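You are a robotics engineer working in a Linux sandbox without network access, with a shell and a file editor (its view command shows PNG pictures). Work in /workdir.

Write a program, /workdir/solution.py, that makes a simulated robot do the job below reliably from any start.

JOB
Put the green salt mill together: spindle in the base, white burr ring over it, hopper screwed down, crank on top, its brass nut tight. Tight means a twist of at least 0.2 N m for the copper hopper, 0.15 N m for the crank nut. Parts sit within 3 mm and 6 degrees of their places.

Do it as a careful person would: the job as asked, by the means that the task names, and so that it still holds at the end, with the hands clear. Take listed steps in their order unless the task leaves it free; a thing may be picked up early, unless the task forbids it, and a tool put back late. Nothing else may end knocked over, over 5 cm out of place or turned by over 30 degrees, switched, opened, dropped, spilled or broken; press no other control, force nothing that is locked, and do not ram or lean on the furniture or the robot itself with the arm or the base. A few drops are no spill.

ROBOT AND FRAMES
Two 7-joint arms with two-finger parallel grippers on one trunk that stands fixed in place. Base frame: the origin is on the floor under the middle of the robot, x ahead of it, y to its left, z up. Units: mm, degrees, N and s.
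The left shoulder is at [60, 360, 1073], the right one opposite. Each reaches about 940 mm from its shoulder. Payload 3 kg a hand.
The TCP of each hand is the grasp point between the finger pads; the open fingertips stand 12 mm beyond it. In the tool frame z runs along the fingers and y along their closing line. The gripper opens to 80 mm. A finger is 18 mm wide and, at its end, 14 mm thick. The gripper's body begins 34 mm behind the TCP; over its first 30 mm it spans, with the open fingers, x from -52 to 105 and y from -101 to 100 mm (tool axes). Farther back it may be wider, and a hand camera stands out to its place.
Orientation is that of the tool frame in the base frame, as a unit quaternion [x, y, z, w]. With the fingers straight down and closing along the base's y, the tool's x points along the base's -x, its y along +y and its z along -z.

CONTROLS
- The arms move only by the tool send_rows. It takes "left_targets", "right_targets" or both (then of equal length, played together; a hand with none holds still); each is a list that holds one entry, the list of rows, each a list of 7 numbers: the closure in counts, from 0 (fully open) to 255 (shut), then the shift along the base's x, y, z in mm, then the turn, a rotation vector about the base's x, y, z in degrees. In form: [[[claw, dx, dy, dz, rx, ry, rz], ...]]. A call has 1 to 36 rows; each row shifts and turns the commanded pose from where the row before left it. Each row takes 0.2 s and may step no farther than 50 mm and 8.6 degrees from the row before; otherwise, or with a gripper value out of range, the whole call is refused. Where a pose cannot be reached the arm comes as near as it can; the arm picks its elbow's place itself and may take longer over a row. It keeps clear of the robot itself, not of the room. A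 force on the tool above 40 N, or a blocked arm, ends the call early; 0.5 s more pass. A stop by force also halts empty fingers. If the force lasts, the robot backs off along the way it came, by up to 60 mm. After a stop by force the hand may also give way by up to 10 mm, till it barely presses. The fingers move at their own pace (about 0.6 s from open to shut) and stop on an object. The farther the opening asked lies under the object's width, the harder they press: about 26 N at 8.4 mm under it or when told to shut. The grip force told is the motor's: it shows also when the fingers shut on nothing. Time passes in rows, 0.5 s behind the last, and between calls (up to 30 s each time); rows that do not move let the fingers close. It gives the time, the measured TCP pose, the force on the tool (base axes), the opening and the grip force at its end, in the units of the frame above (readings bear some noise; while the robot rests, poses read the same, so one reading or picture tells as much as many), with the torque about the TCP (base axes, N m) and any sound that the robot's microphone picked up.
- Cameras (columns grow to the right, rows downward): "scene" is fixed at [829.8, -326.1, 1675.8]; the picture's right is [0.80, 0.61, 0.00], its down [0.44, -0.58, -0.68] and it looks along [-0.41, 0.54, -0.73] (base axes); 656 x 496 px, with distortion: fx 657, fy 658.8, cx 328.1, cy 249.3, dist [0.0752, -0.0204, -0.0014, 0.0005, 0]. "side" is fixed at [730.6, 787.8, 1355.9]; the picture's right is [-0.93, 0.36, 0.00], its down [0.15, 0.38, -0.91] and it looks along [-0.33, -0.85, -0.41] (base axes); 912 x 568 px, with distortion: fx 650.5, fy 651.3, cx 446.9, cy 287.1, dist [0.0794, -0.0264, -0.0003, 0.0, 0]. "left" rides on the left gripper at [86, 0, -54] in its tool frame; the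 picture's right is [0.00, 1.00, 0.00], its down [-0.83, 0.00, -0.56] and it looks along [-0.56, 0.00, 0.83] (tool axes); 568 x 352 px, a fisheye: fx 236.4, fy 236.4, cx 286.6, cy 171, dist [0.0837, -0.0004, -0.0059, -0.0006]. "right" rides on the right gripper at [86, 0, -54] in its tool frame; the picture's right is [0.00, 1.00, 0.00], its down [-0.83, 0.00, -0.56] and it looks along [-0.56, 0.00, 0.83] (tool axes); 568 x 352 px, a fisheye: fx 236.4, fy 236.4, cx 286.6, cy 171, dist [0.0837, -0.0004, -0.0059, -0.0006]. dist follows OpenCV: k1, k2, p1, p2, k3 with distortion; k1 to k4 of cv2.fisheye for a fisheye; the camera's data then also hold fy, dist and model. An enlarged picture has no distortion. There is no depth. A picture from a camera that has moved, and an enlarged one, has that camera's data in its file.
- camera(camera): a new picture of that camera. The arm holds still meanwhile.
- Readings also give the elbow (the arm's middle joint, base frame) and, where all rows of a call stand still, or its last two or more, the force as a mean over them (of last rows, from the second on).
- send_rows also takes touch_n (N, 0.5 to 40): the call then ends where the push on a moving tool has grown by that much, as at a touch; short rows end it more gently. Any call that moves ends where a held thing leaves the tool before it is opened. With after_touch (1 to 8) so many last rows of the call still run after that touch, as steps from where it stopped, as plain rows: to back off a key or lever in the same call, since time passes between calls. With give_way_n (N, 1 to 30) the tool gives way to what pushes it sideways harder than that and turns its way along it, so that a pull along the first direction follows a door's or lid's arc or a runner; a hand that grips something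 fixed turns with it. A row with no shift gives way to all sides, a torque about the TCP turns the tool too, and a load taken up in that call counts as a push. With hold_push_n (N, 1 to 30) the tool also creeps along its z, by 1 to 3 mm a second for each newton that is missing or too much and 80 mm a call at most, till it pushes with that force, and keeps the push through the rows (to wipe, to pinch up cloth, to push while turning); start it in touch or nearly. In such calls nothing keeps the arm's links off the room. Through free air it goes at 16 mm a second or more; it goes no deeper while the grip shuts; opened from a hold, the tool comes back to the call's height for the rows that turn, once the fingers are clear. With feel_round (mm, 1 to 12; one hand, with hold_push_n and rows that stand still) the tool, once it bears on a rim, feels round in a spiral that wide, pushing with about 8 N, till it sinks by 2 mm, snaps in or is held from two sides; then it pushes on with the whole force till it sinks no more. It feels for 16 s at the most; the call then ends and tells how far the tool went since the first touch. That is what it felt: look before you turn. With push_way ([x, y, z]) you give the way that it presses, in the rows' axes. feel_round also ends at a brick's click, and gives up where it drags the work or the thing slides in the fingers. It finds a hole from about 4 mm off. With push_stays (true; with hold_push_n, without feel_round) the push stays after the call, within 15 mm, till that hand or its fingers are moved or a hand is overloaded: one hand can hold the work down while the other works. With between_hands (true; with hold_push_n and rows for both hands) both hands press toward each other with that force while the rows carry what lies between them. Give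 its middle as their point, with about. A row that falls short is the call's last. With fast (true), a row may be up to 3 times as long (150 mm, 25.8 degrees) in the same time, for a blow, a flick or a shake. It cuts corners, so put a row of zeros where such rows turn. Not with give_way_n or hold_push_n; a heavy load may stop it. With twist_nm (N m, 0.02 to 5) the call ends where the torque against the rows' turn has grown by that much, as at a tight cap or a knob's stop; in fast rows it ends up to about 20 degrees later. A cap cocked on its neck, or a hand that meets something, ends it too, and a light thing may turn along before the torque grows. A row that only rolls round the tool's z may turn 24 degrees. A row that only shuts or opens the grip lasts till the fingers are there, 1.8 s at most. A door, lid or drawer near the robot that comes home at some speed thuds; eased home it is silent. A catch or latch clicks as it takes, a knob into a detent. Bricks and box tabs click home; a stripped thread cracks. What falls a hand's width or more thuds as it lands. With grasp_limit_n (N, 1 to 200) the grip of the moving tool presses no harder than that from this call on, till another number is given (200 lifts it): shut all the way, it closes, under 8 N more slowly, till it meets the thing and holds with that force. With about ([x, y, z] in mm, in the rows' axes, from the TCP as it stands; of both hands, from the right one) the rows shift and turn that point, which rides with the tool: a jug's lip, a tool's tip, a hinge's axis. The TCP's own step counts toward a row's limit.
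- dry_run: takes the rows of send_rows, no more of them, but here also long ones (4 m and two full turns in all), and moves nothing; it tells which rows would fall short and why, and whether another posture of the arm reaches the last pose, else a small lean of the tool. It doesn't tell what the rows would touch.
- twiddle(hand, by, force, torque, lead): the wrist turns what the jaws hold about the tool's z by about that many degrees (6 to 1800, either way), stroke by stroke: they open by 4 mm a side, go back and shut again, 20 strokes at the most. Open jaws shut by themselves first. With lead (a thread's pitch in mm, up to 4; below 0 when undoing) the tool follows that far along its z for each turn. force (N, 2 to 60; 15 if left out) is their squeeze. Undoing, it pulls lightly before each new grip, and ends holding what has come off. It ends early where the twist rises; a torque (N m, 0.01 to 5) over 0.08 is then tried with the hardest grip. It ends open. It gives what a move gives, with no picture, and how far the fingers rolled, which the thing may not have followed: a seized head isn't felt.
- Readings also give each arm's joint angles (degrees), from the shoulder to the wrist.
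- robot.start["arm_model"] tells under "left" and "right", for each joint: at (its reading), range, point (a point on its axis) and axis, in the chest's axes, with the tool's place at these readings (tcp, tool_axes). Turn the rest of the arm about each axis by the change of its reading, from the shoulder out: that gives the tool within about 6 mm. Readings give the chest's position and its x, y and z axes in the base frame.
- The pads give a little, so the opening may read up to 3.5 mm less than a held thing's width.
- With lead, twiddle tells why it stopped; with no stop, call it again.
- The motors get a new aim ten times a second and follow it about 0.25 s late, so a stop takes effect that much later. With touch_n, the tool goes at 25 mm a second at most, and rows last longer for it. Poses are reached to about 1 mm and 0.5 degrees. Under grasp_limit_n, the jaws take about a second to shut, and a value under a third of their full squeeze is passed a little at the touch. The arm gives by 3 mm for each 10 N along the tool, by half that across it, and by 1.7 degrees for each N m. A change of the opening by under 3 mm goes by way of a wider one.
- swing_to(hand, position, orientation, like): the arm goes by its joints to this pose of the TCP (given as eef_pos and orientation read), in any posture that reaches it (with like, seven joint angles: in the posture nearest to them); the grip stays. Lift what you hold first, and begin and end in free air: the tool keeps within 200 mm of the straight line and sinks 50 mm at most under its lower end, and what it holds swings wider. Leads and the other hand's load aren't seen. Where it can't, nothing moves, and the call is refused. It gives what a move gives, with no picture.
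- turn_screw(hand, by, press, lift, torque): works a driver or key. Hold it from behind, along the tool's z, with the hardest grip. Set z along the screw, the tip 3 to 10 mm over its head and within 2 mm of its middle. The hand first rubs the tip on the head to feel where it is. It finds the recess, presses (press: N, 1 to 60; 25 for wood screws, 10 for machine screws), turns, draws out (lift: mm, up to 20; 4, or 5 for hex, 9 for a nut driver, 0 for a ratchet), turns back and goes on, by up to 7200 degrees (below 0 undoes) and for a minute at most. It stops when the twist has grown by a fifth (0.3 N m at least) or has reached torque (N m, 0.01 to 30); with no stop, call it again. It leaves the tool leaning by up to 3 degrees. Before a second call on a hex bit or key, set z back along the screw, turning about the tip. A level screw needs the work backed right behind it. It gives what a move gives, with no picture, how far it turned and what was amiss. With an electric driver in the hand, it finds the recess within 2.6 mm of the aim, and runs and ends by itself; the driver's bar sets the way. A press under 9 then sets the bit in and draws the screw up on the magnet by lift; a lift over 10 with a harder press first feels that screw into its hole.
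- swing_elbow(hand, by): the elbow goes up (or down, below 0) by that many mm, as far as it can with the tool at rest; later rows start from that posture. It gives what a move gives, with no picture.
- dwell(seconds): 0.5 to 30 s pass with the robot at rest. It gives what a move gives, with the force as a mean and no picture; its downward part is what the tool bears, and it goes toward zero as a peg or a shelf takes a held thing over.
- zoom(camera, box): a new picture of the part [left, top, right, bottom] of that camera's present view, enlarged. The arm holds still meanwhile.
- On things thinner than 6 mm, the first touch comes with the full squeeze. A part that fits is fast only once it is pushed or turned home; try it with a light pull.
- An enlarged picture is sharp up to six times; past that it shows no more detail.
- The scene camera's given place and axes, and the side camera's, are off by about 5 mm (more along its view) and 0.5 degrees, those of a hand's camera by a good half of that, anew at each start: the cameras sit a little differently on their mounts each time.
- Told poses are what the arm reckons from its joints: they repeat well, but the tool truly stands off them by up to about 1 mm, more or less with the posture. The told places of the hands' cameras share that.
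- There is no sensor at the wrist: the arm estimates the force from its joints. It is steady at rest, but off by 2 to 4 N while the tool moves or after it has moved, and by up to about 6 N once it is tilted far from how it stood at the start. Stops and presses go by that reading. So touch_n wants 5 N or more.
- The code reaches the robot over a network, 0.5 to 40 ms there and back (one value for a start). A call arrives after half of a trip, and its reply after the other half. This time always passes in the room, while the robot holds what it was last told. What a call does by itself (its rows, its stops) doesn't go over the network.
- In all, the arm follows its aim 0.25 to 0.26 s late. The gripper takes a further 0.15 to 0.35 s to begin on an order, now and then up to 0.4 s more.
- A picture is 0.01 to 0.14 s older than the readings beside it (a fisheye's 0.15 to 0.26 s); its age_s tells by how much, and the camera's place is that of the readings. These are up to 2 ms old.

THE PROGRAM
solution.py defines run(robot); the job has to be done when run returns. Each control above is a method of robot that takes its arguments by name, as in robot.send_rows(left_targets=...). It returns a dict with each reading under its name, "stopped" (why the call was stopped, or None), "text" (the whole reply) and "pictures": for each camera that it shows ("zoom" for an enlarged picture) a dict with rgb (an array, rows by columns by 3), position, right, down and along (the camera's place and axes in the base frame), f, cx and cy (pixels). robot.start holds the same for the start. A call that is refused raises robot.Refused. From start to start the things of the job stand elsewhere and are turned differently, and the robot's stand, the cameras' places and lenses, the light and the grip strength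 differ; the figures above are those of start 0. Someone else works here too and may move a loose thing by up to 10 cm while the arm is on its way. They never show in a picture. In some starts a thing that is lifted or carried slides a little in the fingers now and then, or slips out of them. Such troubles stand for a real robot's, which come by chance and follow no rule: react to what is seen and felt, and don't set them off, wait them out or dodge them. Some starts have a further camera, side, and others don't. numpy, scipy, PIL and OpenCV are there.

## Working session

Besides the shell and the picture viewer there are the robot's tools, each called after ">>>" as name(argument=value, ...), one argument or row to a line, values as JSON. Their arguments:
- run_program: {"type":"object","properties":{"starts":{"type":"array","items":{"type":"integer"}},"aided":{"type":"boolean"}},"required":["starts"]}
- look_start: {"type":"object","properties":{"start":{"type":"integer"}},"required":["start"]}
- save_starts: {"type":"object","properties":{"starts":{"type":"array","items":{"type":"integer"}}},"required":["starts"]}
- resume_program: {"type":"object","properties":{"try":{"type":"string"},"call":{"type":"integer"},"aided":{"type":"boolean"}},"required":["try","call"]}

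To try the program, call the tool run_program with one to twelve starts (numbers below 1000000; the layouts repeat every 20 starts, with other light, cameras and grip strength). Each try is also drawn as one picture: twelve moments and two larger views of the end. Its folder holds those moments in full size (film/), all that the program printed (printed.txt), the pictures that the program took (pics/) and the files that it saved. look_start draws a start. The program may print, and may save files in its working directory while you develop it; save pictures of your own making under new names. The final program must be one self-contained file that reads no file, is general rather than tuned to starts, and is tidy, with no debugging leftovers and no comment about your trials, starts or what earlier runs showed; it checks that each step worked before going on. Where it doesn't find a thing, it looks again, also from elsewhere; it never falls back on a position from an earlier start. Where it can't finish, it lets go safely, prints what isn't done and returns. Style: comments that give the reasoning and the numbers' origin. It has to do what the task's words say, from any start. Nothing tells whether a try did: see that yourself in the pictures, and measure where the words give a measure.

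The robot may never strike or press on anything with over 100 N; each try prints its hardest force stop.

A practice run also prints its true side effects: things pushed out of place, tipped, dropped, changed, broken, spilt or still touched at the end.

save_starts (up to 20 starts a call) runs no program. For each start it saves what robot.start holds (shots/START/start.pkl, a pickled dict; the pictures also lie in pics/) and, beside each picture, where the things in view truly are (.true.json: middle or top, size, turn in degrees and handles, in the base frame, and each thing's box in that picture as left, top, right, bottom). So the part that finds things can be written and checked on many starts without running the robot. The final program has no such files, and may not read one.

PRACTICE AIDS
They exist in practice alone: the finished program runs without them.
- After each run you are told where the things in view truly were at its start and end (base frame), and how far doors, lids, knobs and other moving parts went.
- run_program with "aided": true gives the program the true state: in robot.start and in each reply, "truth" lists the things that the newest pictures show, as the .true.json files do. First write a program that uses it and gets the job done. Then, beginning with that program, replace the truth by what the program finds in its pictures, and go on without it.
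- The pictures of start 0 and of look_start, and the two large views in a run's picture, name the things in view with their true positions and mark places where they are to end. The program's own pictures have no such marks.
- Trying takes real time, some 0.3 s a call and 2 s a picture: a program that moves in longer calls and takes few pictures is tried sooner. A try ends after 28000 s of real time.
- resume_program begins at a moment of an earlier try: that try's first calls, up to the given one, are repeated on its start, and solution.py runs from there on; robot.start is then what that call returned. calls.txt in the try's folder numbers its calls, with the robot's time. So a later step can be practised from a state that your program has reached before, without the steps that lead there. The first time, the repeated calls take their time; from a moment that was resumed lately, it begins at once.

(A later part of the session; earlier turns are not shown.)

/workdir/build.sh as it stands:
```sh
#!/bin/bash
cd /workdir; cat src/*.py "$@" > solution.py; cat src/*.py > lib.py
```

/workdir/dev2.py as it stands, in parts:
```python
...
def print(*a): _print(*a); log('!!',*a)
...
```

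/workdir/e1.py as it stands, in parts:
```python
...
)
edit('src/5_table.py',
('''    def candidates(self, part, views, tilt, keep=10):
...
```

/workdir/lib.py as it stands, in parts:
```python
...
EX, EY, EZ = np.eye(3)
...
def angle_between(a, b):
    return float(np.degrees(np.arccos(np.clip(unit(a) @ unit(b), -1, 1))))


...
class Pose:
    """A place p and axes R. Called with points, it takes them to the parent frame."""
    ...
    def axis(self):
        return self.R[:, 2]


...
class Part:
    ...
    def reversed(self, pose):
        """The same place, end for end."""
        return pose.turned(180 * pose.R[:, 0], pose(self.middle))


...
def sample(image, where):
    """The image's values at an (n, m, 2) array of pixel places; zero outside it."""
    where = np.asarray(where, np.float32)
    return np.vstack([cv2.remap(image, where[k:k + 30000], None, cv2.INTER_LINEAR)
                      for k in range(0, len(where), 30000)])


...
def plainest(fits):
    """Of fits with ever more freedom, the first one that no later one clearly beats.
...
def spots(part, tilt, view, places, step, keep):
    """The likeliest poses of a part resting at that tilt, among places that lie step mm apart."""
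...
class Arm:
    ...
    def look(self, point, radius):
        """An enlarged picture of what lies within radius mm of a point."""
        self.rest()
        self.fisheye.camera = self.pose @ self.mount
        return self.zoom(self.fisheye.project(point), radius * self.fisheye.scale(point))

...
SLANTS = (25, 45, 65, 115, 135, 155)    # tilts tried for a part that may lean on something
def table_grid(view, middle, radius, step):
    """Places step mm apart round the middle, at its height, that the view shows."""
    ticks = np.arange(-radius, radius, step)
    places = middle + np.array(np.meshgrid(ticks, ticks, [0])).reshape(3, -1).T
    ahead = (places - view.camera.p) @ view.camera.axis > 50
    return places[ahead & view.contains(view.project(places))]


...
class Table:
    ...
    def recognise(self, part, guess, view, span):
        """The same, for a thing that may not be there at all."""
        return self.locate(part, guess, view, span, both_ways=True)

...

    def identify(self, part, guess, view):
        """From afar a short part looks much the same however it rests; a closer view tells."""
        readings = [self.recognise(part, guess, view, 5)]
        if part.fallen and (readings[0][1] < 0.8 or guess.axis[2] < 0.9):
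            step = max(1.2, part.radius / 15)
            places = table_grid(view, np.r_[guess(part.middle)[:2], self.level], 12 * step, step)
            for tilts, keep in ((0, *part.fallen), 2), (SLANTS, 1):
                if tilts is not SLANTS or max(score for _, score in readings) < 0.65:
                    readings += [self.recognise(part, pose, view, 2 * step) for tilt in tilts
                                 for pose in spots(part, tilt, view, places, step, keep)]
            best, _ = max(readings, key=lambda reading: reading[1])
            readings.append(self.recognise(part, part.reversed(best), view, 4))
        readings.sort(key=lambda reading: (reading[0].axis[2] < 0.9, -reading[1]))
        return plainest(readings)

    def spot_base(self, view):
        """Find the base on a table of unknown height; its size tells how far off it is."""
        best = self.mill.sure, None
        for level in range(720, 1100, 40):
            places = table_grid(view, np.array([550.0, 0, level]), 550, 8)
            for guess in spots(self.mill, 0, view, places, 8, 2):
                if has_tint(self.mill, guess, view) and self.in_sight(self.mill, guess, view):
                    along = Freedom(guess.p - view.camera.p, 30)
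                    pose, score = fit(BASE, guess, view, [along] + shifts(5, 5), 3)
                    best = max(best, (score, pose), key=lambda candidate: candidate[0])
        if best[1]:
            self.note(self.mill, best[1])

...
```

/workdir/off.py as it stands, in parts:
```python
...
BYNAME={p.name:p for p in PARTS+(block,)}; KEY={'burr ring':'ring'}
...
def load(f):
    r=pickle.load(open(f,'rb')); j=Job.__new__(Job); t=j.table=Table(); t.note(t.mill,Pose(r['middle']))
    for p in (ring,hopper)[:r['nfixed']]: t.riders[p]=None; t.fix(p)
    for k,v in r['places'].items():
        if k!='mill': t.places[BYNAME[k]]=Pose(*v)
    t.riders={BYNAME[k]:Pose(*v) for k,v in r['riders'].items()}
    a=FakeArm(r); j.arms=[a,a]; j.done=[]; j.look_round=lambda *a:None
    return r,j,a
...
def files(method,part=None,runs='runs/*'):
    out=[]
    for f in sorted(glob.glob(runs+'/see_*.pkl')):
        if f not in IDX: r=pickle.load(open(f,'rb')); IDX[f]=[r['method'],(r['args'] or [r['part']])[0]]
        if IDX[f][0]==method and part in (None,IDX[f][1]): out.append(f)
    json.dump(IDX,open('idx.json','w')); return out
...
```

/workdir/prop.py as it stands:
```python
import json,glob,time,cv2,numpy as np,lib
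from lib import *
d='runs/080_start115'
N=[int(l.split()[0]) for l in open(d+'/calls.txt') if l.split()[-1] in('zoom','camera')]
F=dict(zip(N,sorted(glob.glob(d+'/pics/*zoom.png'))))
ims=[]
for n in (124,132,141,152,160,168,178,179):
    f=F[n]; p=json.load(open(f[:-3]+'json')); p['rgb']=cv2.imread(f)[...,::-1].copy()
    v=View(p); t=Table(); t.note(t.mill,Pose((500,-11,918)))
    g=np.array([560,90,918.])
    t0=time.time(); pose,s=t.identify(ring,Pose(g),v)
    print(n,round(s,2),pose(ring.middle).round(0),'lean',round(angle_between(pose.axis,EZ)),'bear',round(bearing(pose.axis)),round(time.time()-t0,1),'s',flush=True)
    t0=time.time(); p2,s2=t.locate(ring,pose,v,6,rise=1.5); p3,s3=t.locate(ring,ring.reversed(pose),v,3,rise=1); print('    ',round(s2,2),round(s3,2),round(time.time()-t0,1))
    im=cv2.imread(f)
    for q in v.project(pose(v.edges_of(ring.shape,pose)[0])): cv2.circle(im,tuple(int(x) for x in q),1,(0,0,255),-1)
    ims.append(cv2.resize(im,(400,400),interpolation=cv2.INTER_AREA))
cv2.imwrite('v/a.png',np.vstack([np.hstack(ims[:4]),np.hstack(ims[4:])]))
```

View /workdir/v/a.png

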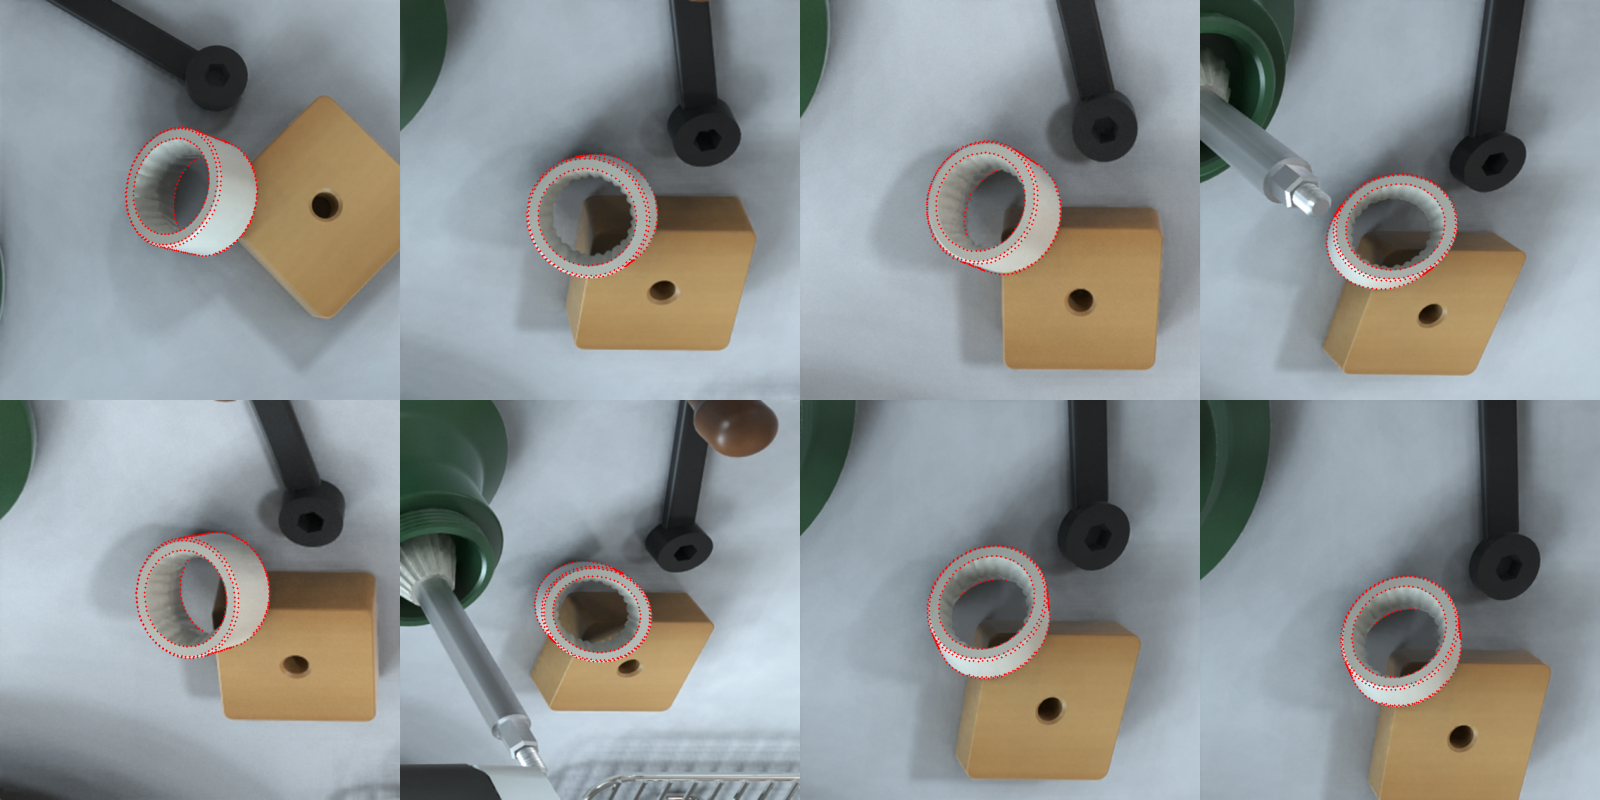

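```bash
cd /workdir && cat off.py; grep -n "identify\|see_" dev2.py | head; ls runs/*/see_*.pkl 2>/dev/null | wc -l; sed -n 112,126p runs/080_start115/calls.txt; cat res.py
```

```text
"""Offline replay of see_* records."""
from dev import *
import lib, glob, sys, time, json
BYNAME={p.name:p for p in PARTS+(block,)}; KEY={'burr ring':'ring'}
class FakeArm:
    def __init__(s,r):
        s.r=r; s.name=r['arm']; s.part=r['part'] and BYNAME[r['part']]; s.held=r['part'] and Pose(*r['held']); s.width=r['width']; s.pose=Pose(*r['pose'])
    def look(s,*a):
        r=s.r; v=View(dict(rgb=cv2.imdecode(r['png'],1),position=r['camera'][0],right=r['camera'][1][:,0],down=r['camera'][1][:,1],along=r['camera'][1][:,2],f=r['focal'][0],fy=r['focal'][1],cx=r['centre'][0],cy=r['centre'][1]))
        v.tool=Pose(*r['tool']); v.hand=[(Shape(boxes=PALM+fingers(s.width)),v.tool)]
        if s.part: v.hand.append((s.part.shape,v.tool@s.held))
        s.view=v; return v
def load(f):
    r=pickle.load(open(f,'rb')); j=Job.__new__(Job); t=j.table=Table(); t.note(t.mill,Pose(r['middle']))
    for p in (ring,hopper)[:r['nfixed']]: t.riders[p]=None; t.fix(p)
    for k,v in r['places'].items():
        if k!='mill': t.places[BYNAME[k]]=Pose(*v)
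    t.riders={BYNAME[k]:Pose(*v) for k,v in r['riders'].items()}
    a=FakeArm(r); j.arms=[a,a]; j.done=[]; j.look_round=lambda *a:None
    return r,j,a
SC=[]
_fit=lib.fit
def fit2(*a,**k):
    p,s=_fit(*a,**k); SC.append((p,s)); return p,s
lib.fit=fit2
def replay(f):
    r,j,a=load(f); m=r['method']; SC.clear(); args=[BYNAME[n] for n in r['args']]; err=''
    try: out=getattr(j,m)(a,*args)
    except Trouble as e: out=None; err=str(e)
    t=j.table; part=args[0] if args else a.part if m=='see_held' else spindle if m=='see_spindle_end' else t.mill
    shape=SPINDLE_END if m=='see_spindle_end' else part.shape
    if err or out is False: pose=SC[-1][0]
    else: pose={'see_held':lambda:a.view.tool@a.held,'see_mill':lambda:t.places[t.mill],'see_rider':lambda:Pose(t.middle)@(out or Pose())}.get(m,lambda:out)()
    score=next((s for p,s in SC[::-1] if np.allclose(p.p,pose.p,atol=1e-3)),-1)
    tr=r['truth'].get('base' if part is t.mill else KEY.get(part.name,part.name))
    e=np.array(tr['centre'])-pose(EZ*35 if part is t.mill else part.middle) if tr else np.full(3,np.nan)
    R=Pose(*r['tool']).R; ex=unit(R[:,0]*(1,1,0)); ey=np.cross(EZ,ex)
    return dict(f=f,m=m,part=part.name,e=np.array([e@ex,e@ey,e[2]]),tilt=(tr or {}).get('tilt'),est=angle_between(pose.axis,EZ),score=score,err=err,view=a.view,shape=shape,pose=pose,all=[round(s,2) for _,s in SC])
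def files(method,part=None,runs='runs/*'):
    out=[]
    for f in sorted(glob.glob(runs+'/see_*.pkl')):
        if f not in IDX: r=pickle.load(open(f,'rb')); IDX[f]=[r['method'],(r['args'] or [r['part']])[0]]
        if IDX[f][0]==method and part in (None,IDX[f][1]): out.append(f)
    json.dump(IDX,open('idx.json','w')); return out
try: IDX=json.load(open('idx.json'))
except Exception: IDX={}
def line(o): return f"{o['f'][5:-4].replace('_start','/').replace('/see_',':')} {o['part']:8s} e={np.round(o['e'],1).tolist()} tilt {o['tilt']}/{o['est']:.1f} s={o['score']:.2f} {o['all']} {o['err']}"
if __name__=='__main__':
    part=sys.argv[2] if len(sys.argv)>2 and sys.argv[2]!='-' else None
    L=[]
    for f in files(sys.argv[1],part and {'ring':'burr ring'}.get(part,part),'runs/'+(sys.argv[3] if len(sys.argv)>3 else '*')):
        o=replay(f); print(line(o))
        if len(L)<12: L.append(draw(o['view'],[(o['shape'],o['pose'])],o['f'][5:-4]))
    sheet(L,4,450)
24:    if 'candidates' in names or 'identify' in names or 'spot_base' in names: return p,s
32:_id=Table.identify
33:def identify(self,part,guess,view):
36:Table.identify=identify
76:        if name=='see_held': log('    held',ps(a[0].held))
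79:for _n in 'mount pick plan_grasp insert see_held check_seat screw_down block_crank recover go_to_lookout put_down'.split():
98:            if first: _NS[0]+=1; pickle.dump(rec,open(f'see_{_NS[0]:03d}.pkl','wb'))
100:        if name=='see_held':
105:for _n in 'see_held see_mill see_rider see_spindle_end see_loose'.split(): _dump(_n)
2678
112 193.6 s dry_run
113 197.9 s send_rows
114 199.2 s dwell
115 200.5 s dwell
116 201.8 s send_rows
117 204.1 s send_rows
118 205.8 s dry_run
119 205.9 s dry_run
120 207.6 s send_rows
121 208.5 s send_rows
122 209.8 s dwell
123 209.8 s zoom
124 213.2 s zoom
125 221.1 s zoom
126 223.6 s dry_run


# ======================= resume harness =======================
def run(robot):
    st=dict(robot.start); st.update(robot.dwell(seconds=0.5)); pics={}; tr={}
    for c in ('left','right','scene'):
        r=robot.camera(camera=c); pics[c]=r['pictures'][c]
        for t in r.get('truth',[]): tr[t['name'].split()[-1]]=t
    st['pictures']=pics; st.setdefault('arm_model',{'left':{'point':[[60,360,0]]},'right':{'point':[[60,-360,0]]}})
    robot.start=st; job=Job(robot); t=job.table; t.note(t.mill,Pose((*tr['base']['centre'][:2],918)))
    for part in PARTS[:4]:
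        q=tr.get(part.name.split()[-1])
        if q is None or (apart(q['centre'],t.middle)<45 and abs(q['centre'][2]-918-part.seat-part.middle[2])<(9 if part is crank else 4)):
            t.riders[part]=Pose(EZ*part.seat,turn(EZ*(q or {}).get('yaw',0))); job.done.append(part)
            if part in (ring,hopper): t.fix(part)
        else: break
    log('done',[p.name for p in job.done])
    try:
        job.recover()
        for a in job.arms: a.calibrate()
        job.go_to_lookout(*LOOKOUTS[0]); a=job.active
        job.search(a,[a.zoom(a.fisheye.centre+(s,-10),100) for s in (-72,72)])
        for part in PARTS:
            if part not in job.done: job.mount(part)
        print("The mill is together.")
    except (Trouble, robot.Refused) as trouble: print('Gave up',trouble)
    job.withdraw()
```

```bash
cd /workdir && cat > fp.py <<'EOF'
from off import *
import random
fs=files('see_loose'); random.seed(1); random.shuffle(fs); t0=time.time()
for f in fs:
    if time.time()-t0>240: break
    r,j,a=load(f); t=j.table; real=BYNAME[r['args'][0]]
    if real not in t.places: continue
    pose=t.places.pop(real); v=a.look()
    for part in random.sample([p for p in (ring,nut,spindle,hopper) if p is not real and p.radius<real.radius+25],1):
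        t.places.pop(part,None); g=Pose(np.r_[pose(real.middle)[:2],t.level]); t1=time.time()
        p,s=t.identify(part,g,v); print(real.name,'as',part.name,round(s,2),'lean',round(angle_between(p.axis,EZ)),round(time.time()-t1,1),'s','!!!!' if s>part.sure else '',flush=True)
EOF
(OMP_NUM_THREADS=1 timeout 400 python3 fp.py > fp.txt 2>&1 &) ; sed 's/for part in PARTS:$/for part in PARTS[:2]:/' res.py > res2.py; cp lib.py lib_keep.py; ./build.sh dev2.py res2.py; python3 -c "import solution"
```

```text
(no output)
```

>>> resume_program(
  try="runs/080_start115",
  call=122,
  aided=true,
)

```text
start 115: the program ran to its end; ended at 438 s after 129 calls; force stops 0; side effects: none; picture: runs/081_start115/film.png
truly, at the start (base frame, mm): salt mill base middle [500.0, -11.0, 953.0], turned 0.0 degrees; burr spindle middle [606.0, 197.0, 976.0], turned -36.0 degrees; burr ring middle [616.0, -18.0, 929.0], turned -101.0 degrees; mill crank middle [499.0, 123.0, 937.0], turned -166.0 degrees; copper hopper middle [582.0, -133.0, 955.0], turned -5.0 degrees; crank nut middle [478.0, -193.0, 926.0], turned 100.0 degrees; spindle block middle [597.0, 125.0, 928.0], turned -90.0 degrees; cooling rack middle [805.0, 340.0, 927.0], turned -90.0 degrees; dinner plate middle [795.0, -20.0, 930.0], turned -90.0 degrees
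truly, at the end (base frame, mm): salt mill base middle [500.0, -11.0, 953.0], turned 0.0 degrees; burr spindle middle [500.0, -11.0, 1018.0], turned -67.0 degrees; burr ring middle [500.0, -11.0, 985.0], turned 134.0 degrees; mill crank middle [499.0, 123.0, 937.0], turned -166.0 degrees; copper hopper middle [582.0, -133.0, 955.0], turned -5.0 degrees; crank nut middle [478.0, -193.0, 926.0], turned 100.0 degrees
truly, parts that move: end drawer slides from 0 (shut) to 400 (open) mm: 0 at the start, 0 to 0 on the way, 0 at the end; linen drawer slides from 0 (shut) to 400 (open) mm: 0 at the start, 0 to 0 on the way, 0 at the end
burr ring: as it is held, the burr ring cannot be brought to the mill
The mill is together.
```

```bash
cd /workdir; cat fp.txt; cut -c1-170 runs/081_start115/log.txt | head -70
```

```text
spindle as nut 0.3 lean 135 5.0 s 
spindle as nut 0.3 lean 90 5.0 s 
crank as nut 0.24 lean 90 4.8 s 
hopper as burr ring 0.23 lean 0 9.7 s 
spindle as hopper 0.25 lean 90 15.4 s 
crank as spindle 0.4 lean 96 10.3 s 
crank as burr ring 0.23 lean 90 8.1 s 
nut as burr ring 0.2 lean 90 9.4 s 
burr ring as nut 0.2 lean 0 4.7 s 
nut as burr ring 0.22 lean 90 9.1 s 
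burr ring as nut 0.28 lean 0 4.6 s 
burr ring as hopper 0.23 lean 14 12.9 s 
burr ring as hopper 0.2 lean 0 13.4 s 
burr ring as nut 0.19 lean 90 4.6 s 
hopper as spindle 0.19 lean 0 12.6 s 
spindle as hopper 0.25 lean 90 14.8 s 
hopper as spindle 0.2 lean 21 12.5 s 
nut as burr ring 0.11 lean 0 9.4 s 
spindle as burr ring 0.18 lean 90 8.6 s 
spindle as burr ring 0.24 lean 90 8.8 s 
crank as nut 0.16 lean 90 4.2 s 
nut as burr ring 0.2 lean 90 9.7 s 
spindle as nut 0.27 lean 135 4.7 s 
burr ring as nut 0.28 lean 0 4.5 s 
crank as nut 0.28 lean 0 4.4 s 
crank as spindle 0.39 lean 96 9.7 s 
burr ring as hopper 0.27 lean 90 13.2 s 
spindle as hopper 0.14 lean 0 14.9 s 
done ['spindle']
[210.8 cpu 0] recover
    fit#1 calibrate pads [334.5, 500.3, 1223.5] ax[-0.0, 0.3] down yaw179.7 s=0.94 moved [4.2, 0.5, -5.7]
    fit#2 calibrate pads [601.9, 47.6, 1153.0] ax[-28.0, 28.2] down yaw134.9 s=0.93 moved [0.1, -0.4, -1.0]
[219.4 cpu 1] go_to_lookout
    cand hopper tilt (0,): [(0.87, [583.0, -134.0])] 1.4s
    cand wooden block tilt (0,): [(0.59, [600.0, 124.0])] 3.7s
    ident wooden block [599.5, 124.2, 918.0] ax[0.0, 0.0] up yaw89.5 s=0.58 TRUE 0
    cand crank tilt (0,): [(0.71, [541.0, 132.0])] 8.9s
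    ident crank [540.9, 132.0, 918.0] ax[0.0, 0.0] up yaw-165.8 s=0.83 TRUE 0
    cand burr ring tilt (0,): [(0.6, [566.0, 97.0])] 4.7s
    ident burr ring [569.6, 98.8, 931.0] ax[-31.7, -21.9] up yaw-54.4 s=0.71 TRUE 40
    cand nut tilt (0,): [(0.7, [480.0, -194.0])] 0.6s
    ident nut [480.3, -194.1, 918.0] ax[0.0, 0.0] up yaw-40.1 s=0.84 TRUE 0
[223.6 cpu 31] mount burr ring
[223.6 cpu 31] pick burr ring
[223.6 cpu 31] plan_grasp burr ring
    -> left [559.1, 91.3, 949.8] yaw 35 tilt -0
    fit#7 review BASE [499.5, -10.7, 918.0] ax[0.0, 0.0] up yaw0.0 s=0.62 moved [-0.5, 0.3, 0.0]
    fit#8 review BLOCK [597.1, 125.7, 918.0] ax[0.0, 0.0] up yaw89.7 s=0.65 moved [-2.5, 1.5, 0.0]
    fit#9 review CRANK [538.4, 133.4, 918.0] ax[0.0, 0.0] up yaw-165.9 s=0.84 moved [-2.4, 1.3, 0.0]
    fit#10 review RING [558.8, 94.1, 918.0] ax[0.0, 0.0] up yaw-54.3 s=0.68 moved [-5.1, -0.6, 0.0]
    fit#11 review RING [568.0, 100.7, 930.6] ax[-33.0, -22.5] up yaw-54.7 s=0.82 moved [-1.7, 1.9, 0.2]
[263.5 cpu 33] plan_grasp burr ring
    -> left [557.1, 93.0, 949.0] yaw 35 tilt -0
    [272.4] left send_rows {'touch_n': 10} -> [555.0, 93.7, 995.5] yaw 35 tilt 0 w=79.8 gf=0.1 F=[1.2, -0.3, 2.2] Tz=-0.01 | 
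    fit#12 see_loose RING [566.8, 99.8, 921.5] ax[0.0, 0.0] up yaw-54.6 s=0.31 moved [4.9, 3.3, 3.5]
    fit#13 see_loose RING [569.4, 100.8, 932.6] ax[-38.8, -23.0] up yaw-57.8 s=0.82 moved [1.4, 0.1, 1.8]
    fit#14 see_loose RING [551.4, 88.8, 939.2] ax[55.9, 34.1] side yaw-55.9 s=0.23 moved [-1.8, -1.9, 1.3]
    fit#15 see_loose RING [555.4, 92.1, 947.6] ax[39.1, 22.9] down yaw-58.1 s=0.67 moved [-0.2, -0.1, 0.5]
    [280.5] left send_rows {'touch_n': 10} -> [557.2, 93.1, 979.8] yaw 32 tilt 6 w=55.7 gf=0.1 F=[0.1, -1.4, 0.2] Tz=-0.05 | 
    [293.4] left send_rows {'touch_n': 7} -> [556.0, 93.7, 952.8] yaw 32 tilt 6 w=55.7 gf=0.1 F=[2.4, -0.2, 1.8] Tz=0.0 | 
    [294.6] left send_rows {'touch_n': 7} -> [557.0, 93.1, 949.0] yaw 32 tilt 6 w=55.7 gf=0.1 F=[0.0, -1.6, 1.0] Tz=0.0 | 
    [296.1] left send_rows {'grasp_limit_n': 200} -> [557.0, 93.1, 949.1] yaw 32 tilt 6 w=38.2 gf=42.0 F=[0.3, -1.5, 0.9] Tz=-0.01 | 
    [297.3] left send_rows {'touch_n': 10} -> [556.8, 93.4, 964.2] yaw 32 tilt 6 w=38.2 gf=42.2 F=[0.7, 0.2, -1.1] Tz=0.02 | 
[297.3 cpu 37] insert left
    [312.9] left send_rows {'touch_n': 10} -> [482.4, -38.8, 1130.4] yaw -120 tilt 41 w=38.2 gf=41.6 F=[2.7, 0.7, -1.6] Tz=0.21 | 
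[312.9 cpu 38] see_held left
    truth [('ring', [484.0, -36.0, 1119.0], 45.0, 8)]
    fit#16 see_held RING [483.9, -36.7, 1107.4] ax[-0.1, 0.4] up yaw150.1 s=0.33 moved [0.4, 0.3, -1.3]
    fit#17 see_held RING [483.3, -37.4, 1108.1] ax[-0.1, 0.4] up yaw150.1 s=0.33 moved [-0.6, -0.7, 0.7]
    fit#18 see_held RING [485.5, -34.8, 1108.5] ax[-5.2, -6.1] up yaw150.1 s=0.74 moved [2.0, 2.3, 7.1]
    fit#19 see_held RING [485.7, -34.9, 1108.5] ax[-5.9, -5.5] up yaw150.1 s=0.78 moved [0.2, -0.1, 0.0]
    held [-10.7, 0.8, 20.0] ax[33.2, -2.2] down yaw-91.6
  HELD ring true-est [-0.6, 0.0, -0.4] true-prior [0.5, 0.9, -0.7] tilt true 8 est 8.1
    fit#20 see_mill BASE [500.1, -11.1, 918.4] ax[0.0, 0.0] up yaw0.0 s=0.66 moved [0.6, -0.5, 0.4]
!! burr ring: as it is held, the burr ring cannot be brought to the mill
[314.2 cpu 38] recover
[318.2 cpu 38] put_down left
[318.2 cpu 38] see_held left
    truth [('ring', [485.0, -36.0, 1142.0], 45.0, 8)]
    fit#21 see_held RING [486.4, -34.7, 1131.7] ax[-6.0, -5.5] up yaw150.2 s=0.79 moved [0.0, -0.0, -0.0]
    fit#22 see_held RING [486.4, -34.7, 1131.7] ax[-6.0, -5.5] up yaw150.1 s=0.79 moved [0.0, -0.0, 0.0]
    fit#23 see_held RING [486.4, -34.7, 1131.7] ax[-6.0, -5.5] up yaw150.2 s=0.79 moved [-0.7, -0.7, 7.2]
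    fit#24 see_held RING [486.4, -34.7, 1131.7] ax[-6.0, -5.5] up yaw150.1 s=0.79 moved [0.0, -0.0, 0.0]
    held [-10.7, 0.8, 20.0] ax[33.2, -2.2] down yaw-91.6
  HELD ring true-est [-0.3, -0.3, -0.6] true-prior [-0.3, -0.3, -0.6] tilt true 8 est 8.1
    [326.7] left send_rows {'touch_n': 10} -> [501.9, 237.8, 1142.4] yaw -0 tilt 33 w=38.2 gf=42.2 F=[-1.3, -2.9, 2.6] Tz=-0.26 | 
    [334.4] left send_rows {'touch_n': 8} -> [501.3, 238.3, 1034.6] yaw -0 tilt 33 w=38.2 gf=42.4 F=[-1.7, -2.4, 2.0] Tz=-0.12 | 
    [341.6] left send_rows {'touch_n': 8} -> [501.9, 238.3, 941.7] yaw -0 tilt 33 w=38.2 gf=41.9 F=[-0.8, -2.7, 2.5] Tz=-0.13 | stopped in row 33 (left hand): the force o
[342.9 cpu 40] pick burr ring
[342.9 cpu 40] plan_grasp burr ring
    -> left [499.9, 236.0, 941.8] yaw -90 tilt -42
    [353.7] left send_rows {'touch_n': 10} -> [499.2, 235.7, 1148.6] yaw -90 tilt 42 w=80.0 gf=0.0 F=[2.1, -0.7, -0.6] Tz=0.25 | 
    truth [('ring', [500.0, 239.0, 929.0], 165.0, 0)]
    fit#25 review BLOCK [596.2, 125.9, 918.4] ax[0.0, 0.0] up yaw90.1 s=0.79 moved [-0.9, 0.2, 0.0]
    fit#26 review CRANK [537.4, 133.8, 918.4] ax[0.0, 0.0] up yaw-165.3 s=0.86 moved [-1.0, 0.4, 0.0]
    fit#27 review RING [499.8, 239.0, 918.4] ax[-0.0, -0.0] up yaw-89.7 s=0.91 moved [-0.1, 0.2, 0.0]
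[355.1 cpu 43] plan_grasp burr ring
    -> left [499.8, 236.6, 941.0] yaw -90 tilt -42
```

```bash
cd /workdir && python3 - <<'EOF'
s=open('src/5_table.py').read()
a=s.index("    def identify(self"); b=s.index("    def spot_base(self")
s=s[:a]+'''    def identify(self, part, guess, view):
        """From afar a short part looks much the same however it rests; a closer view tells."""
        step = max(1.2, part.radius / 15)
        places = table_grid(view, np.r_[guess(part.middle)[:2], self.level], 12 * step, step)

        def tried(tilts, keep):
            return [self.recognise(part, pose, view, 2 * step) for tilt in tilts
                    for pose in spots(part, tilt, view, places, step, keep)]

        readings = [self.recognise(part, guess, view, 5)]
        if part.fallen and (readings[0][1] < 0.8 or guess.axis[2] < 0.9):
            readings += tried((0, *part.fallen), 2)
            if max(score for _, score in readings) < 0.65:
                readings += tried(SLANTS, 1)
            best, _ = max(readings, key=lambda reading: reading[1])
            readings.append(self.recognise(part, part.reversed(best), view, 4))
        readings.sort(key=lambda reading: (reading[0].axis[2] < 0.9, -reading[1]))
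        return plainest(readings)

'''+s[b:]
open('src/5_table.py','w').write(s)
EOF
./build.sh && python3 -c "import solution" && awk 'length>100' solution.py; cmp solution.py lib.py; sed -i 's/for n in (124,132,141,152,160,168,178,179)/for n in (124,152)/; /^cv2.imwrite/d' prop.py; python3 prop.py; python3 -m pyflakes solution.py 2>&1 | head; grep -n "open(\|truth\|pickle\|print(" solution.py; cp solution.py final_082.py
```

```text
124 0.72 [563.  94. 939.] lean 40 bear -145 6.0 s
     0.73 0.66 2.1
152 0.79 [565.  94. 939.] lean 40 bear -145 6.2 s
     0.79 0.69 3.1
python3.13: No module named pyflakes
1891:                print(f"{part.name}: {trouble}")
1910:                print(f"While withdrawing: {trouble}")
1922:        print("The mill is together.")
1925:        print(f"Gave up: {trouble}. Not done: {undone}.")
```

>>> run_program(
  starts=[130,131,132,133,134,135,136,137,138,139,140,141],
)

```text
start 130: the program ran to its end; ended at 995 s after 465 calls; force stops 0; side effects: none; picture: runs/082_start130/film.png
truly, at the start (base frame, mm): salt mill base middle [581.0, 167.0, 953.0], turned 6.0 degrees; burr spindle middle [490.0, -4.0, 976.0], turned -39.0 degrees; burr ring middle [587.0, 58.0, 929.0], turned 4.0 degrees; mill crank middle [458.0, 172.0, 937.0], turned 138.0 degrees; copper hopper middle [572.0, -14.0, 955.0], turned 97.0 degrees; crank nut middle [498.0, 56.0, 926.0], turned 94.0 degrees; spindle block middle [597.0, 275.0, 928.0], turned -90.0 degrees; cooling rack middle [805.0, 490.0, 927.0], turned -90.0 degrees
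truly, at the end (base frame, mm): salt mill base middle [581.0, 167.0, 953.0], turned -13.0 degrees; burr spindle middle [581.0, 167.0, 1019.0], turned -134.0 degrees; burr ring middle [581.0, 167.0, 985.0], turned -140.0 degrees; mill crank middle [597.0, 129.0, 1077.0], turned -66.0 degrees; copper hopper middle [581.0, 167.0, 1015.0], turned 15.0 degrees; crank nut middle [581.0, 166.0, 1077.0], turned -106.0 degrees
truly, parts that move: end drawer slides from 0 (shut) to 400 (open) mm: 0 at the start, 0 to 0 on the way, 0 at the end
burr ring: as it is held, the burr ring cannot be brought to the mill
The mill is together.

start 131: the program ran to its end; ended at 1043 s after 467 calls; force stops 0; side effects: none; picture: runs/082_start131/film.png
truly, at the start (base frame, mm): salt mill base middle [573.0, -7.0, 953.0], turned -159.0 degrees; burr spindle middle [464.0, -78.0, 976.0], turned -77.0 degrees; burr ring middle [457.0, -160.0, 929.0], turned 65.0 degrees; mill crank middle [528.0, 196.0, 937.0], turned 15.0 degrees; copper hopper middle [597.0, -132.0, 955.0], turned 164.0 degrees; crank nut middle [455.0, -8.0, 926.0], turned 20.0 degrees; spindle block middle [597.0, 125.0, 928.0], turned -90.0 degrees; cooling rack middle [805.0, 340.0, 927.0], turned -90.0 degrees; dinner plate middle [795.0, -20.0, 930.0], turned -90.0 degrees
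truly, at the end (base frame, mm): salt mill base middle [573.0, -6.0, 953.0], turned -173.0 degrees; burr spindle middle [573.0, -7.0, 1019.0], turned -145.0 degrees; burr ring middle [573.0, -6.0, 985.0], turned 55.0 degrees; mill crank middle [583.0, -47.0, 1077.0], turned -77.0 degrees; copper hopper middle [573.0, -6.0, 1015.0], turned 88.0 degrees; crank nut middle [573.0, -7.0, 1077.0], turned -179.0 degrees
truly, parts that move: end drawer slides from 0 (shut) to 400 (open) mm: 0 at the start, 0 to 0 on the way, 0 at the end; linen drawer slides from 0 (shut) to 400 (open) mm: 0 at the start, 0 to 0 on the way, 0 at the end
burr ring: the burr ring is no longer there
burr ring: the burr ring slipped out of the fingers
burr ring: the burr ring slipped out of the fingers
nut: the nut slipped out of the fingers
The mill is together.

start 132: the program ran to its end; ended at 837 s after 359 calls; force stops 0; side effects: none; picture: runs/082_start132/film.png
truly, at the start (base frame, mm): salt mill base middle [546.0, 76.0, 953.0], turned -76.0 degrees; burr spindle middle [490.0, 329.0, 976.0], turned 138.0 degrees; burr ring middle [560.0, 344.0, 929.0], turned 144.0 degrees; mill crank middle [460.0, 219.0, 937.0], turned -90.0 degrees; copper hopper middle [430.0, -54.0, 955.0], turned 39.0 degrees; crank nut middle [602.0, -33.0, 926.0], turned -114.0 degrees; spindle block middle [597.0, 225.0, 928.0], turned -90.0 degrees; dinner plate middle [795.0, 80.0, 930.0], turned -90.0 degrees; cooling rack middle [805.0, 440.0, 927.0], turned -90.0 degrees
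truly, at the end (base frame, mm): salt mill base middle [546.0, 76.0, 953.0], turned -96.0 degrees; burr spindle middle [546.0, 76.0, 1019.0], turned -137.0 degrees; burr ring middle [546.0, 76.0, 985.0], turned 106.0 degrees; mill crank middle [560.0, 37.0, 1077.0], turned -70.0 degrees; copper hopper middle [546.0, 76.0, 1015.0], turned -37.0 degrees; crank nut middle [546.0, 75.0, 1077.0], turned -77.0 degrees
truly, parts that move: end drawer slides from 0 (shut) to 400 (open) mm: 0 at the start, 0 to 0 on the way, 0 at the end; linen drawer slides from 0 (shut) to 400 (open) mm: 0 at the start, 0 to 0 on the way, 0 at the end
The mill is together.

start 133: the program ran to its end; ended at 892 s after 391 calls; force stops 0; side effects: none; picture: runs/082_start133/film.png
truly, at the start (base frame, mm): salt mill base middle [437.0, 92.0, 953.0], turned -80.0 degrees; burr spindle middle [510.0, -92.0, 976.0], turned 36.0 degrees; burr ring middle [414.0, -13.0, 929.0], turned 103.0 degrees; mill crank middle [383.0, 220.0, 937.0], turned -140.0 degrees; copper hopper middle [482.0, -25.0, 955.0], turned -90.0 degrees; crank nut middle [340.0, 32.0, 926.0], turned -111.0 degrees; spindle block middle [497.0, 225.0, 928.0], turned -90.0 degrees; dinner plate middle [695.0, 80.0, 930.0], turned -90.0 degrees; kitchen roll middle [895.0, -35.0, 1033.0], turned -90.0 degrees; cooling rack middle [705.0, 440.0, 927.0], turned -90.0 degrees
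truly, at the end (base frame, mm): salt mill base middle [437.0, 92.0, 953.0], turned -89.0 degrees; burr spindle middle [437.0, 92.0, 1019.0], turned -69.0 degrees; burr ring middle [437.0, 92.0, 985.0], turned 113.0 degrees; mill crank middle [457.0, 55.0, 1077.0], turned -61.0 degrees; copper hopper middle [437.0, 92.0, 1015.0], turned -157.0 degrees; crank nut middle [437.0, 91.0, 1077.0], turned -31.0 degrees; spindle block middle [497.0, 225.0, 928.0], turned -90.0 degrees
truly, parts that move: end drawer slides from 0 (shut) to 400 (open) mm: 0 at the start, 0 to 0 on the way, 0 at the end; linen drawer slides from 0 (shut) to 400 (open) mm: 0 at the start, 0 to 0 on the way, 0 at the end
burr ring: the burr ring slipped out of the fingers
The mill is together.

start 134: the program ran to its end; ended at 907 s after 368 calls; force stops 0; side effects: none; picture: runs/082_start134/film.png
truly, at the start (base frame, mm): salt mill base middle [571.0, -22.0, 953.0], turned -124.0 degrees; burr spindle middle [751.0, 87.0, 976.0], turned 106.0 degrees; burr ring middle [385.0, -38.0, 929.0], turned -1.0 degrees; mill crank middle [642.0, 159.0, 937.0], turned -12.0 degrees; copper hopper middle [556.0, 119.0, 955.0], turned 49.0 degrees; crank nut middle [460.0, 7.0, 926.0], turned -86.0 degrees; dinner plate middle [725.0, -187.0, 930.0], turned -135.0 degrees; spindle block middle [687.0, 55.0, 928.0], turned -135.0 degrees; kitchen roll middle [785.0, -410.0, 1033.0], turned -135.0 degrees
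truly, at the end (base frame, mm): salt mill base middle [571.0, -22.0, 953.0], turned -139.0 degrees; burr spindle middle [571.0, -23.0, 1019.0], turned 33.0 degrees; burr ring middle [572.0, -22.0, 985.0], turned -104.0 degrees; mill crank middle [579.0, -63.0, 1077.0], turned -79.0 degrees; copper hopper middle [571.0, -22.0, 1015.0], turned -40.0 degrees; crank nut middle [572.0, -23.0, 1077.0], turned 98.0 degrees
truly, parts that move: end drawer slides from 0 (shut) to 400 (open) mm: 0 at the start, 0 to 0 on the way, 0 at the end; linen drawer slides from 0 (shut) to 400 (open) mm: 0 at the start, 0 to 0 on the way, 0 at the end
The mill is together.

start 135: the program ran to its end; ended at 933 s after 388 calls; force stops 0; side effects: none; picture: runs/082_start135/film.png
truly, at the start (base frame, mm): salt mill base middle [500.0, -11.0, 953.0], turned 0.0 degrees; burr spindle middle [606.0, 197.0, 976.0], turned -36.0 degrees; burr ring middle [616.0, -17.0, 929.0], turned -101.0 degrees; mill crank middle [499.0, 123.0, 937.0], turned -165.0 degrees; copper hopper middle [582.0, -132.0, 955.0], turned -5.0 degrees; crank nut middle [478.0, -193.0, 926.0], turned 100.0 degrees; spindle block middle [597.0, 125.0, 928.0], turned -90.0 degrees; cooling rack middle [805.0, 340.0, 927.0], turned -90.0 degrees
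truly, at the end (base frame, mm): salt mill base middle [499.0, -11.0, 953.0], turned -23.0 degrees; burr spindle middle [499.0, -11.0, 1019.0], turned -20.0 degrees; burr ring middle [499.0, -11.0, 985.0], turned 57.0 degrees; mill crank middle [487.0, 28.0, 1077.0], turned 108.0 degrees; copper hopper middle [499.0, -11.0, 1015.0], turned -94.0 degrees; crank nut middle [499.0, -10.0, 1077.0], turned 70.0 degrees
truly, parts that move: end drawer slides from 0 (shut) to 400 (open) mm: 0 at the start, 0 to 0 on the way, 0 at the end; linen drawer slides from 0 (shut) to 400 (open) mm: 0 at the start, 0 to 0 on the way, 0 at the end
The mill is together.

start 136: the program ran to its end; ended at 1000 s after 407 calls; force stops 0; side effects: none; picture: runs/082_start136/film.png
truly, at the start (base frame, mm): salt mill base middle [517.0, 103.0, 953.0], turned -93.0 degrees; burr spindle middle [396.0, 106.0, 976.0], turned -178.0 degrees; burr ring middle [539.0, -27.0, 929.0], turned 146.0 degrees; mill crank middle [388.0, 237.0, 937.0], turned 75.0 degrees; copper hopper middle [458.0, -9.0, 955.0], turned 175.0 degrees; crank nut middle [478.0, 236.0, 926.0], turned -178.0 degrees; spindle block middle [547.0, 225.0, 928.0], turned -90.0 degrees; cooling rack middle [755.0, 440.0, 927.0], turned -90.0 degrees; dinner plate middle [745.0, 80.0, 930.0], turned -90.0 degrees
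truly, at the end (base frame, mm): salt mill base middle [516.0, 103.0, 953.0], turned -114.0 degrees; burr spindle middle [516.0, 102.0, 1019.0], turned 146.0 degrees; burr ring middle [516.0, 103.0, 985.0], turned -43.0 degrees; mill crank middle [519.0, 61.0, 1077.0], turned -86.0 degrees; copper hopper middle [516.0, 103.0, 1015.0], turned 98.0 degrees; crank nut middle [516.0, 102.0, 1077.0], turned 42.0 degrees
truly, parts that move: end drawer slides from 0 (shut) to 400 (open) mm: 0 at the start, 0 to 0 on the way, 0 at the end
nut: the nut is no longer there
The mill is together.

start 137: the program ran to its end; ended at 935 s after 393 calls; force stops 0; side effects: none; picture: runs/082_start137/film.png
truly, at the start (base frame, mm): salt mill base middle [507.0, 100.0, 953.0], turned -90.0 degrees; burr spindle middle [445.0, 160.0, 928.0], turned -70.0 degrees; burr ring middle [437.0, 5.0, 929.0], turned 86.0 degrees; mill crank middle [443.0, 291.0, 937.0], turned 126.0 degrees; copper hopper middle [549.0, -33.0, 955.0], turned -34.0 degrees; crank nut middle [416.0, 125.0, 926.0], turned 70.0 degrees; spindle block middle [549.0, 226.0, 928.0], turned -89.0 degrees; dinner plate middle [745.0, 80.0, 930.0], turned -90.0 degrees
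truly, at the end (base frame, mm): salt mill base middle [507.0, 100.0, 953.0], turned -106.0 degrees; burr spindle middle [507.0, 100.0, 1019.0], turned -13.0 degrees; burr ring middle [507.0, 100.0, 985.0], turned 85.0 degrees; mill crank middle [524.0, 62.0, 1077.0], turned -66.0 degrees; copper hopper middle [507.0, 100.0, 1015.0], turned -111.0 degrees; crank nut middle [507.0, 99.0, 1077.0], turned -84.0 degrees
truly, parts that move: end drawer slides from 0 (shut) to 400 (open) mm: 0 at the start, 0 to 0 on the way, 0 at the end; linen drawer slides from 0 (shut) to 400 (open) mm: 0 at the start, 0 to 0 on the way, 0 at the end
crank: the crank is no longer there
The mill is together.

start 138: the program ran to its end; ended at 885 s after 480 calls; force stops 0; side effects: none; picture: runs/082_start138/film.png
truly, at the start (base frame, mm): salt mill base middle [465.0, 92.0, 953.0], turned 114.0 degrees; burr spindle middle [603.0, 93.0, 976.0], turned -106.0 degrees; burr ring middle [479.0, -47.0, 929.0], turned -78.0 degrees; mill crank middle [542.0, 304.0, 937.0], turned -156.0 degrees; copper hopper middle [600.0, -65.0, 955.0], turned -156.0 degrees; crank nut middle [513.0, -109.0, 926.0], turned 85.0 degrees; spindle block middle [597.0, 175.0, 928.0], turned -90.0 degrees; cooling rack middle [805.0, 390.0, 927.0], turned -90.0 degrees; dinner plate middle [795.0, 30.0, 930.0], turned -90.0 degrees; end drawer middle [625.0, 78.0, 770.0], slid to 0.0 (shut 0.0, open 400.0)
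truly, at the end (base frame, mm): salt mill base middle [465.0, 92.0, 953.0], turned 93.0 degrees; burr spindle middle [465.0, 92.0, 1019.0], turned -126.0 degrees; burr ring middle [465.0, 92.0, 985.0], turned -127.0 degrees; mill crank middle [508.0, 87.0, 1073.0], turned -6.0 degrees; copper hopper middle [465.0, 92.0, 1015.0], turned 91.0 degrees; crank nut middle [562.0, 128.0, 926.0], turned 41.0 degrees
truly, parts that move: end drawer slides from 0 (shut) to 400 (open) mm: 0 at the start, 0 to 0 on the way, 0 at the end; linen drawer slides from 0 (shut) to 400 (open) mm: 0 at the start, 0 to 0 on the way, 0 at the end
hopper: the hopper slipped out of the fingers
nut: the nut slipped out of the fingers
nut: the nut slipped out of the fingers
nut: no hand gets at the nut
nut: no hand gets at the nut
nut: no hand gets at the nut
nut: no hand gets at the nut
nut: no hand gets at the nut
nut: no hand gets at the nut
nut: no hand gets at the nut
nut: no hand gets at the nut
nut: no hand gets at the nut
nut: no hand gets at the nut
Gave up: the nut could not be mounted. Not done: nut.

start 139: the program ran to its end; ended at 903 s after 394 calls; force stops 0; side effects: none; picture: runs/082_start139/film.png
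truly, at the start (base frame, mm): salt mill base middle [512.0, -9.0, 953.0], turned -96.0 degrees; burr spindle middle [471.0, 118.0, 976.0], turned -21.0 degrees; burr ring middle [390.0, 27.0, 929.0], turned -161.0 degrees; mill crank middle [414.0, 121.0, 937.0], turned 81.0 degrees; copper hopper middle [533.0, -152.0, 955.0], turned -96.0 degrees; crank nut middle [414.0, -101.0, 926.0], turned 34.0 degrees; spindle block middle [547.0, 125.0, 928.0], turned -90.0 degrees; cooling rack middle [755.0, 340.0, 927.0], turned -90.0 degrees; dinner plate middle [745.0, -20.0, 930.0], turned -90.0 degrees
truly, at the end (base frame, mm): salt mill base middle [511.0, -9.0, 953.0], turned -117.0 degrees; burr spindle middle [511.0, -9.0, 1019.0], turned 41.0 degrees; burr ring middle [511.0, -9.0, 985.0], turned -154.0 degrees; mill crank middle [498.0, 30.0, 1077.0], turned 109.0 degrees; copper hopper middle [511.0, -9.0, 1015.0], turned -175.0 degrees; crank nut middle [511.0, -8.0, 1077.0], turned 13.0 degrees
truly, parts that move: end drawer slides from 0 (shut) to 400 (open) mm: 0 at the start, 0 to 0 on the way, 0 at the end
The mill is together.

start 140: the program ran to its end; ended at 822 s after 356 calls; force stops 0; side effects: none; picture: runs/082_start140/film.png
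truly, at the start (base frame, mm): salt mill base middle [527.0, 154.0, 953.0], turned -92.0 degrees; burr spindle middle [494.0, 262.0, 976.0], turned -29.0 degrees; burr ring middle [514.0, 5.0, 929.0], turned 69.0 degrees; mill crank middle [436.0, 176.0, 937.0], turned -89.0 degrees; copper hopper middle [589.0, 11.0, 955.0], turned 10.0 degrees; crank nut middle [603.0, 340.0, 926.0], turned -10.0 degrees; spindle block middle [597.0, 275.0, 928.0], turned -90.0 degrees
truly, at the end (base frame, mm): salt mill base middle [527.0, 154.0, 953.0], turned -114.0 degrees; burr spindle middle [527.0, 154.0, 1019.0], turned -81.0 degrees; burr ring middle [526.0, 154.0, 985.0], turned 111.0 degrees; mill crank middle [538.0, 114.0, 1077.0], turned -74.0 degrees; copper hopper middle [527.0, 154.0, 1015.0], turned -90.0 degrees; crank nut middle [527.0, 153.0, 1077.0], turned -141.0 degrees
truly, parts that move: end drawer slides from 0 (shut) to 400 (open) mm: 0 at the start, 0 to 0 on the way, 0 at the end; linen drawer slides from 0 (shut) to 400 (open) mm: 0 at the start, 0 to 0 on the way, 0 at the end
The mill is together.

start 141: the program ran to its end; ended at 855 s after 379 calls; force stops 0; side effects: none; picture: runs/082_start141/film.png
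truly, at the start (base frame, mm): salt mill base middle [570.0, 63.0, 953.0], turned -93.0 degrees; burr spindle middle [561.0, 256.0, 976.0], turned -159.0 degrees; burr ring middle [491.0, -91.0, 929.0], turned 86.0 degrees; mill crank middle [507.0, 224.0, 937.0], turned 84.0 degrees; copper hopper middle [595.0, -69.0, 955.0], turned 46.0 degrees; crank nut middle [514.0, -35.0, 926.0], turned 104.0 degrees; spindle block middle [597.0, 175.0, 928.0], turned -90.0 degrees; cooling rack middle [805.0, 390.0, 927.0], turned -90.0 degrees; dinner plate middle [795.0, 30.0, 930.0], turned -90.0 degrees
truly, at the end (base frame, mm): salt mill base middle [570.0, 64.0, 953.0], turned -105.0 degrees; burr spindle middle [570.0, 63.0, 1019.0], turned 42.0 degrees; burr ring middle [569.0, 64.0, 985.0], turned 89.0 degrees; mill crank middle [584.0, 24.0, 1077.0], turned -70.0 degrees; copper hopper middle [570.0, 64.0, 1015.0], turned -11.0 degrees; crank nut middle [570.0, 63.0, 1077.0], turned -167.0 degrees
truly, parts that move: end drawer slides from 0 (shut) to 400 (open) mm: 0 at the start, 0 to 0 on the way, 0 at the end; linen drawer slides from 0 (shut) to 400 (open) mm: 0 at the start, 0 to 0 on the way, 0 at the end
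The mill is together.
```

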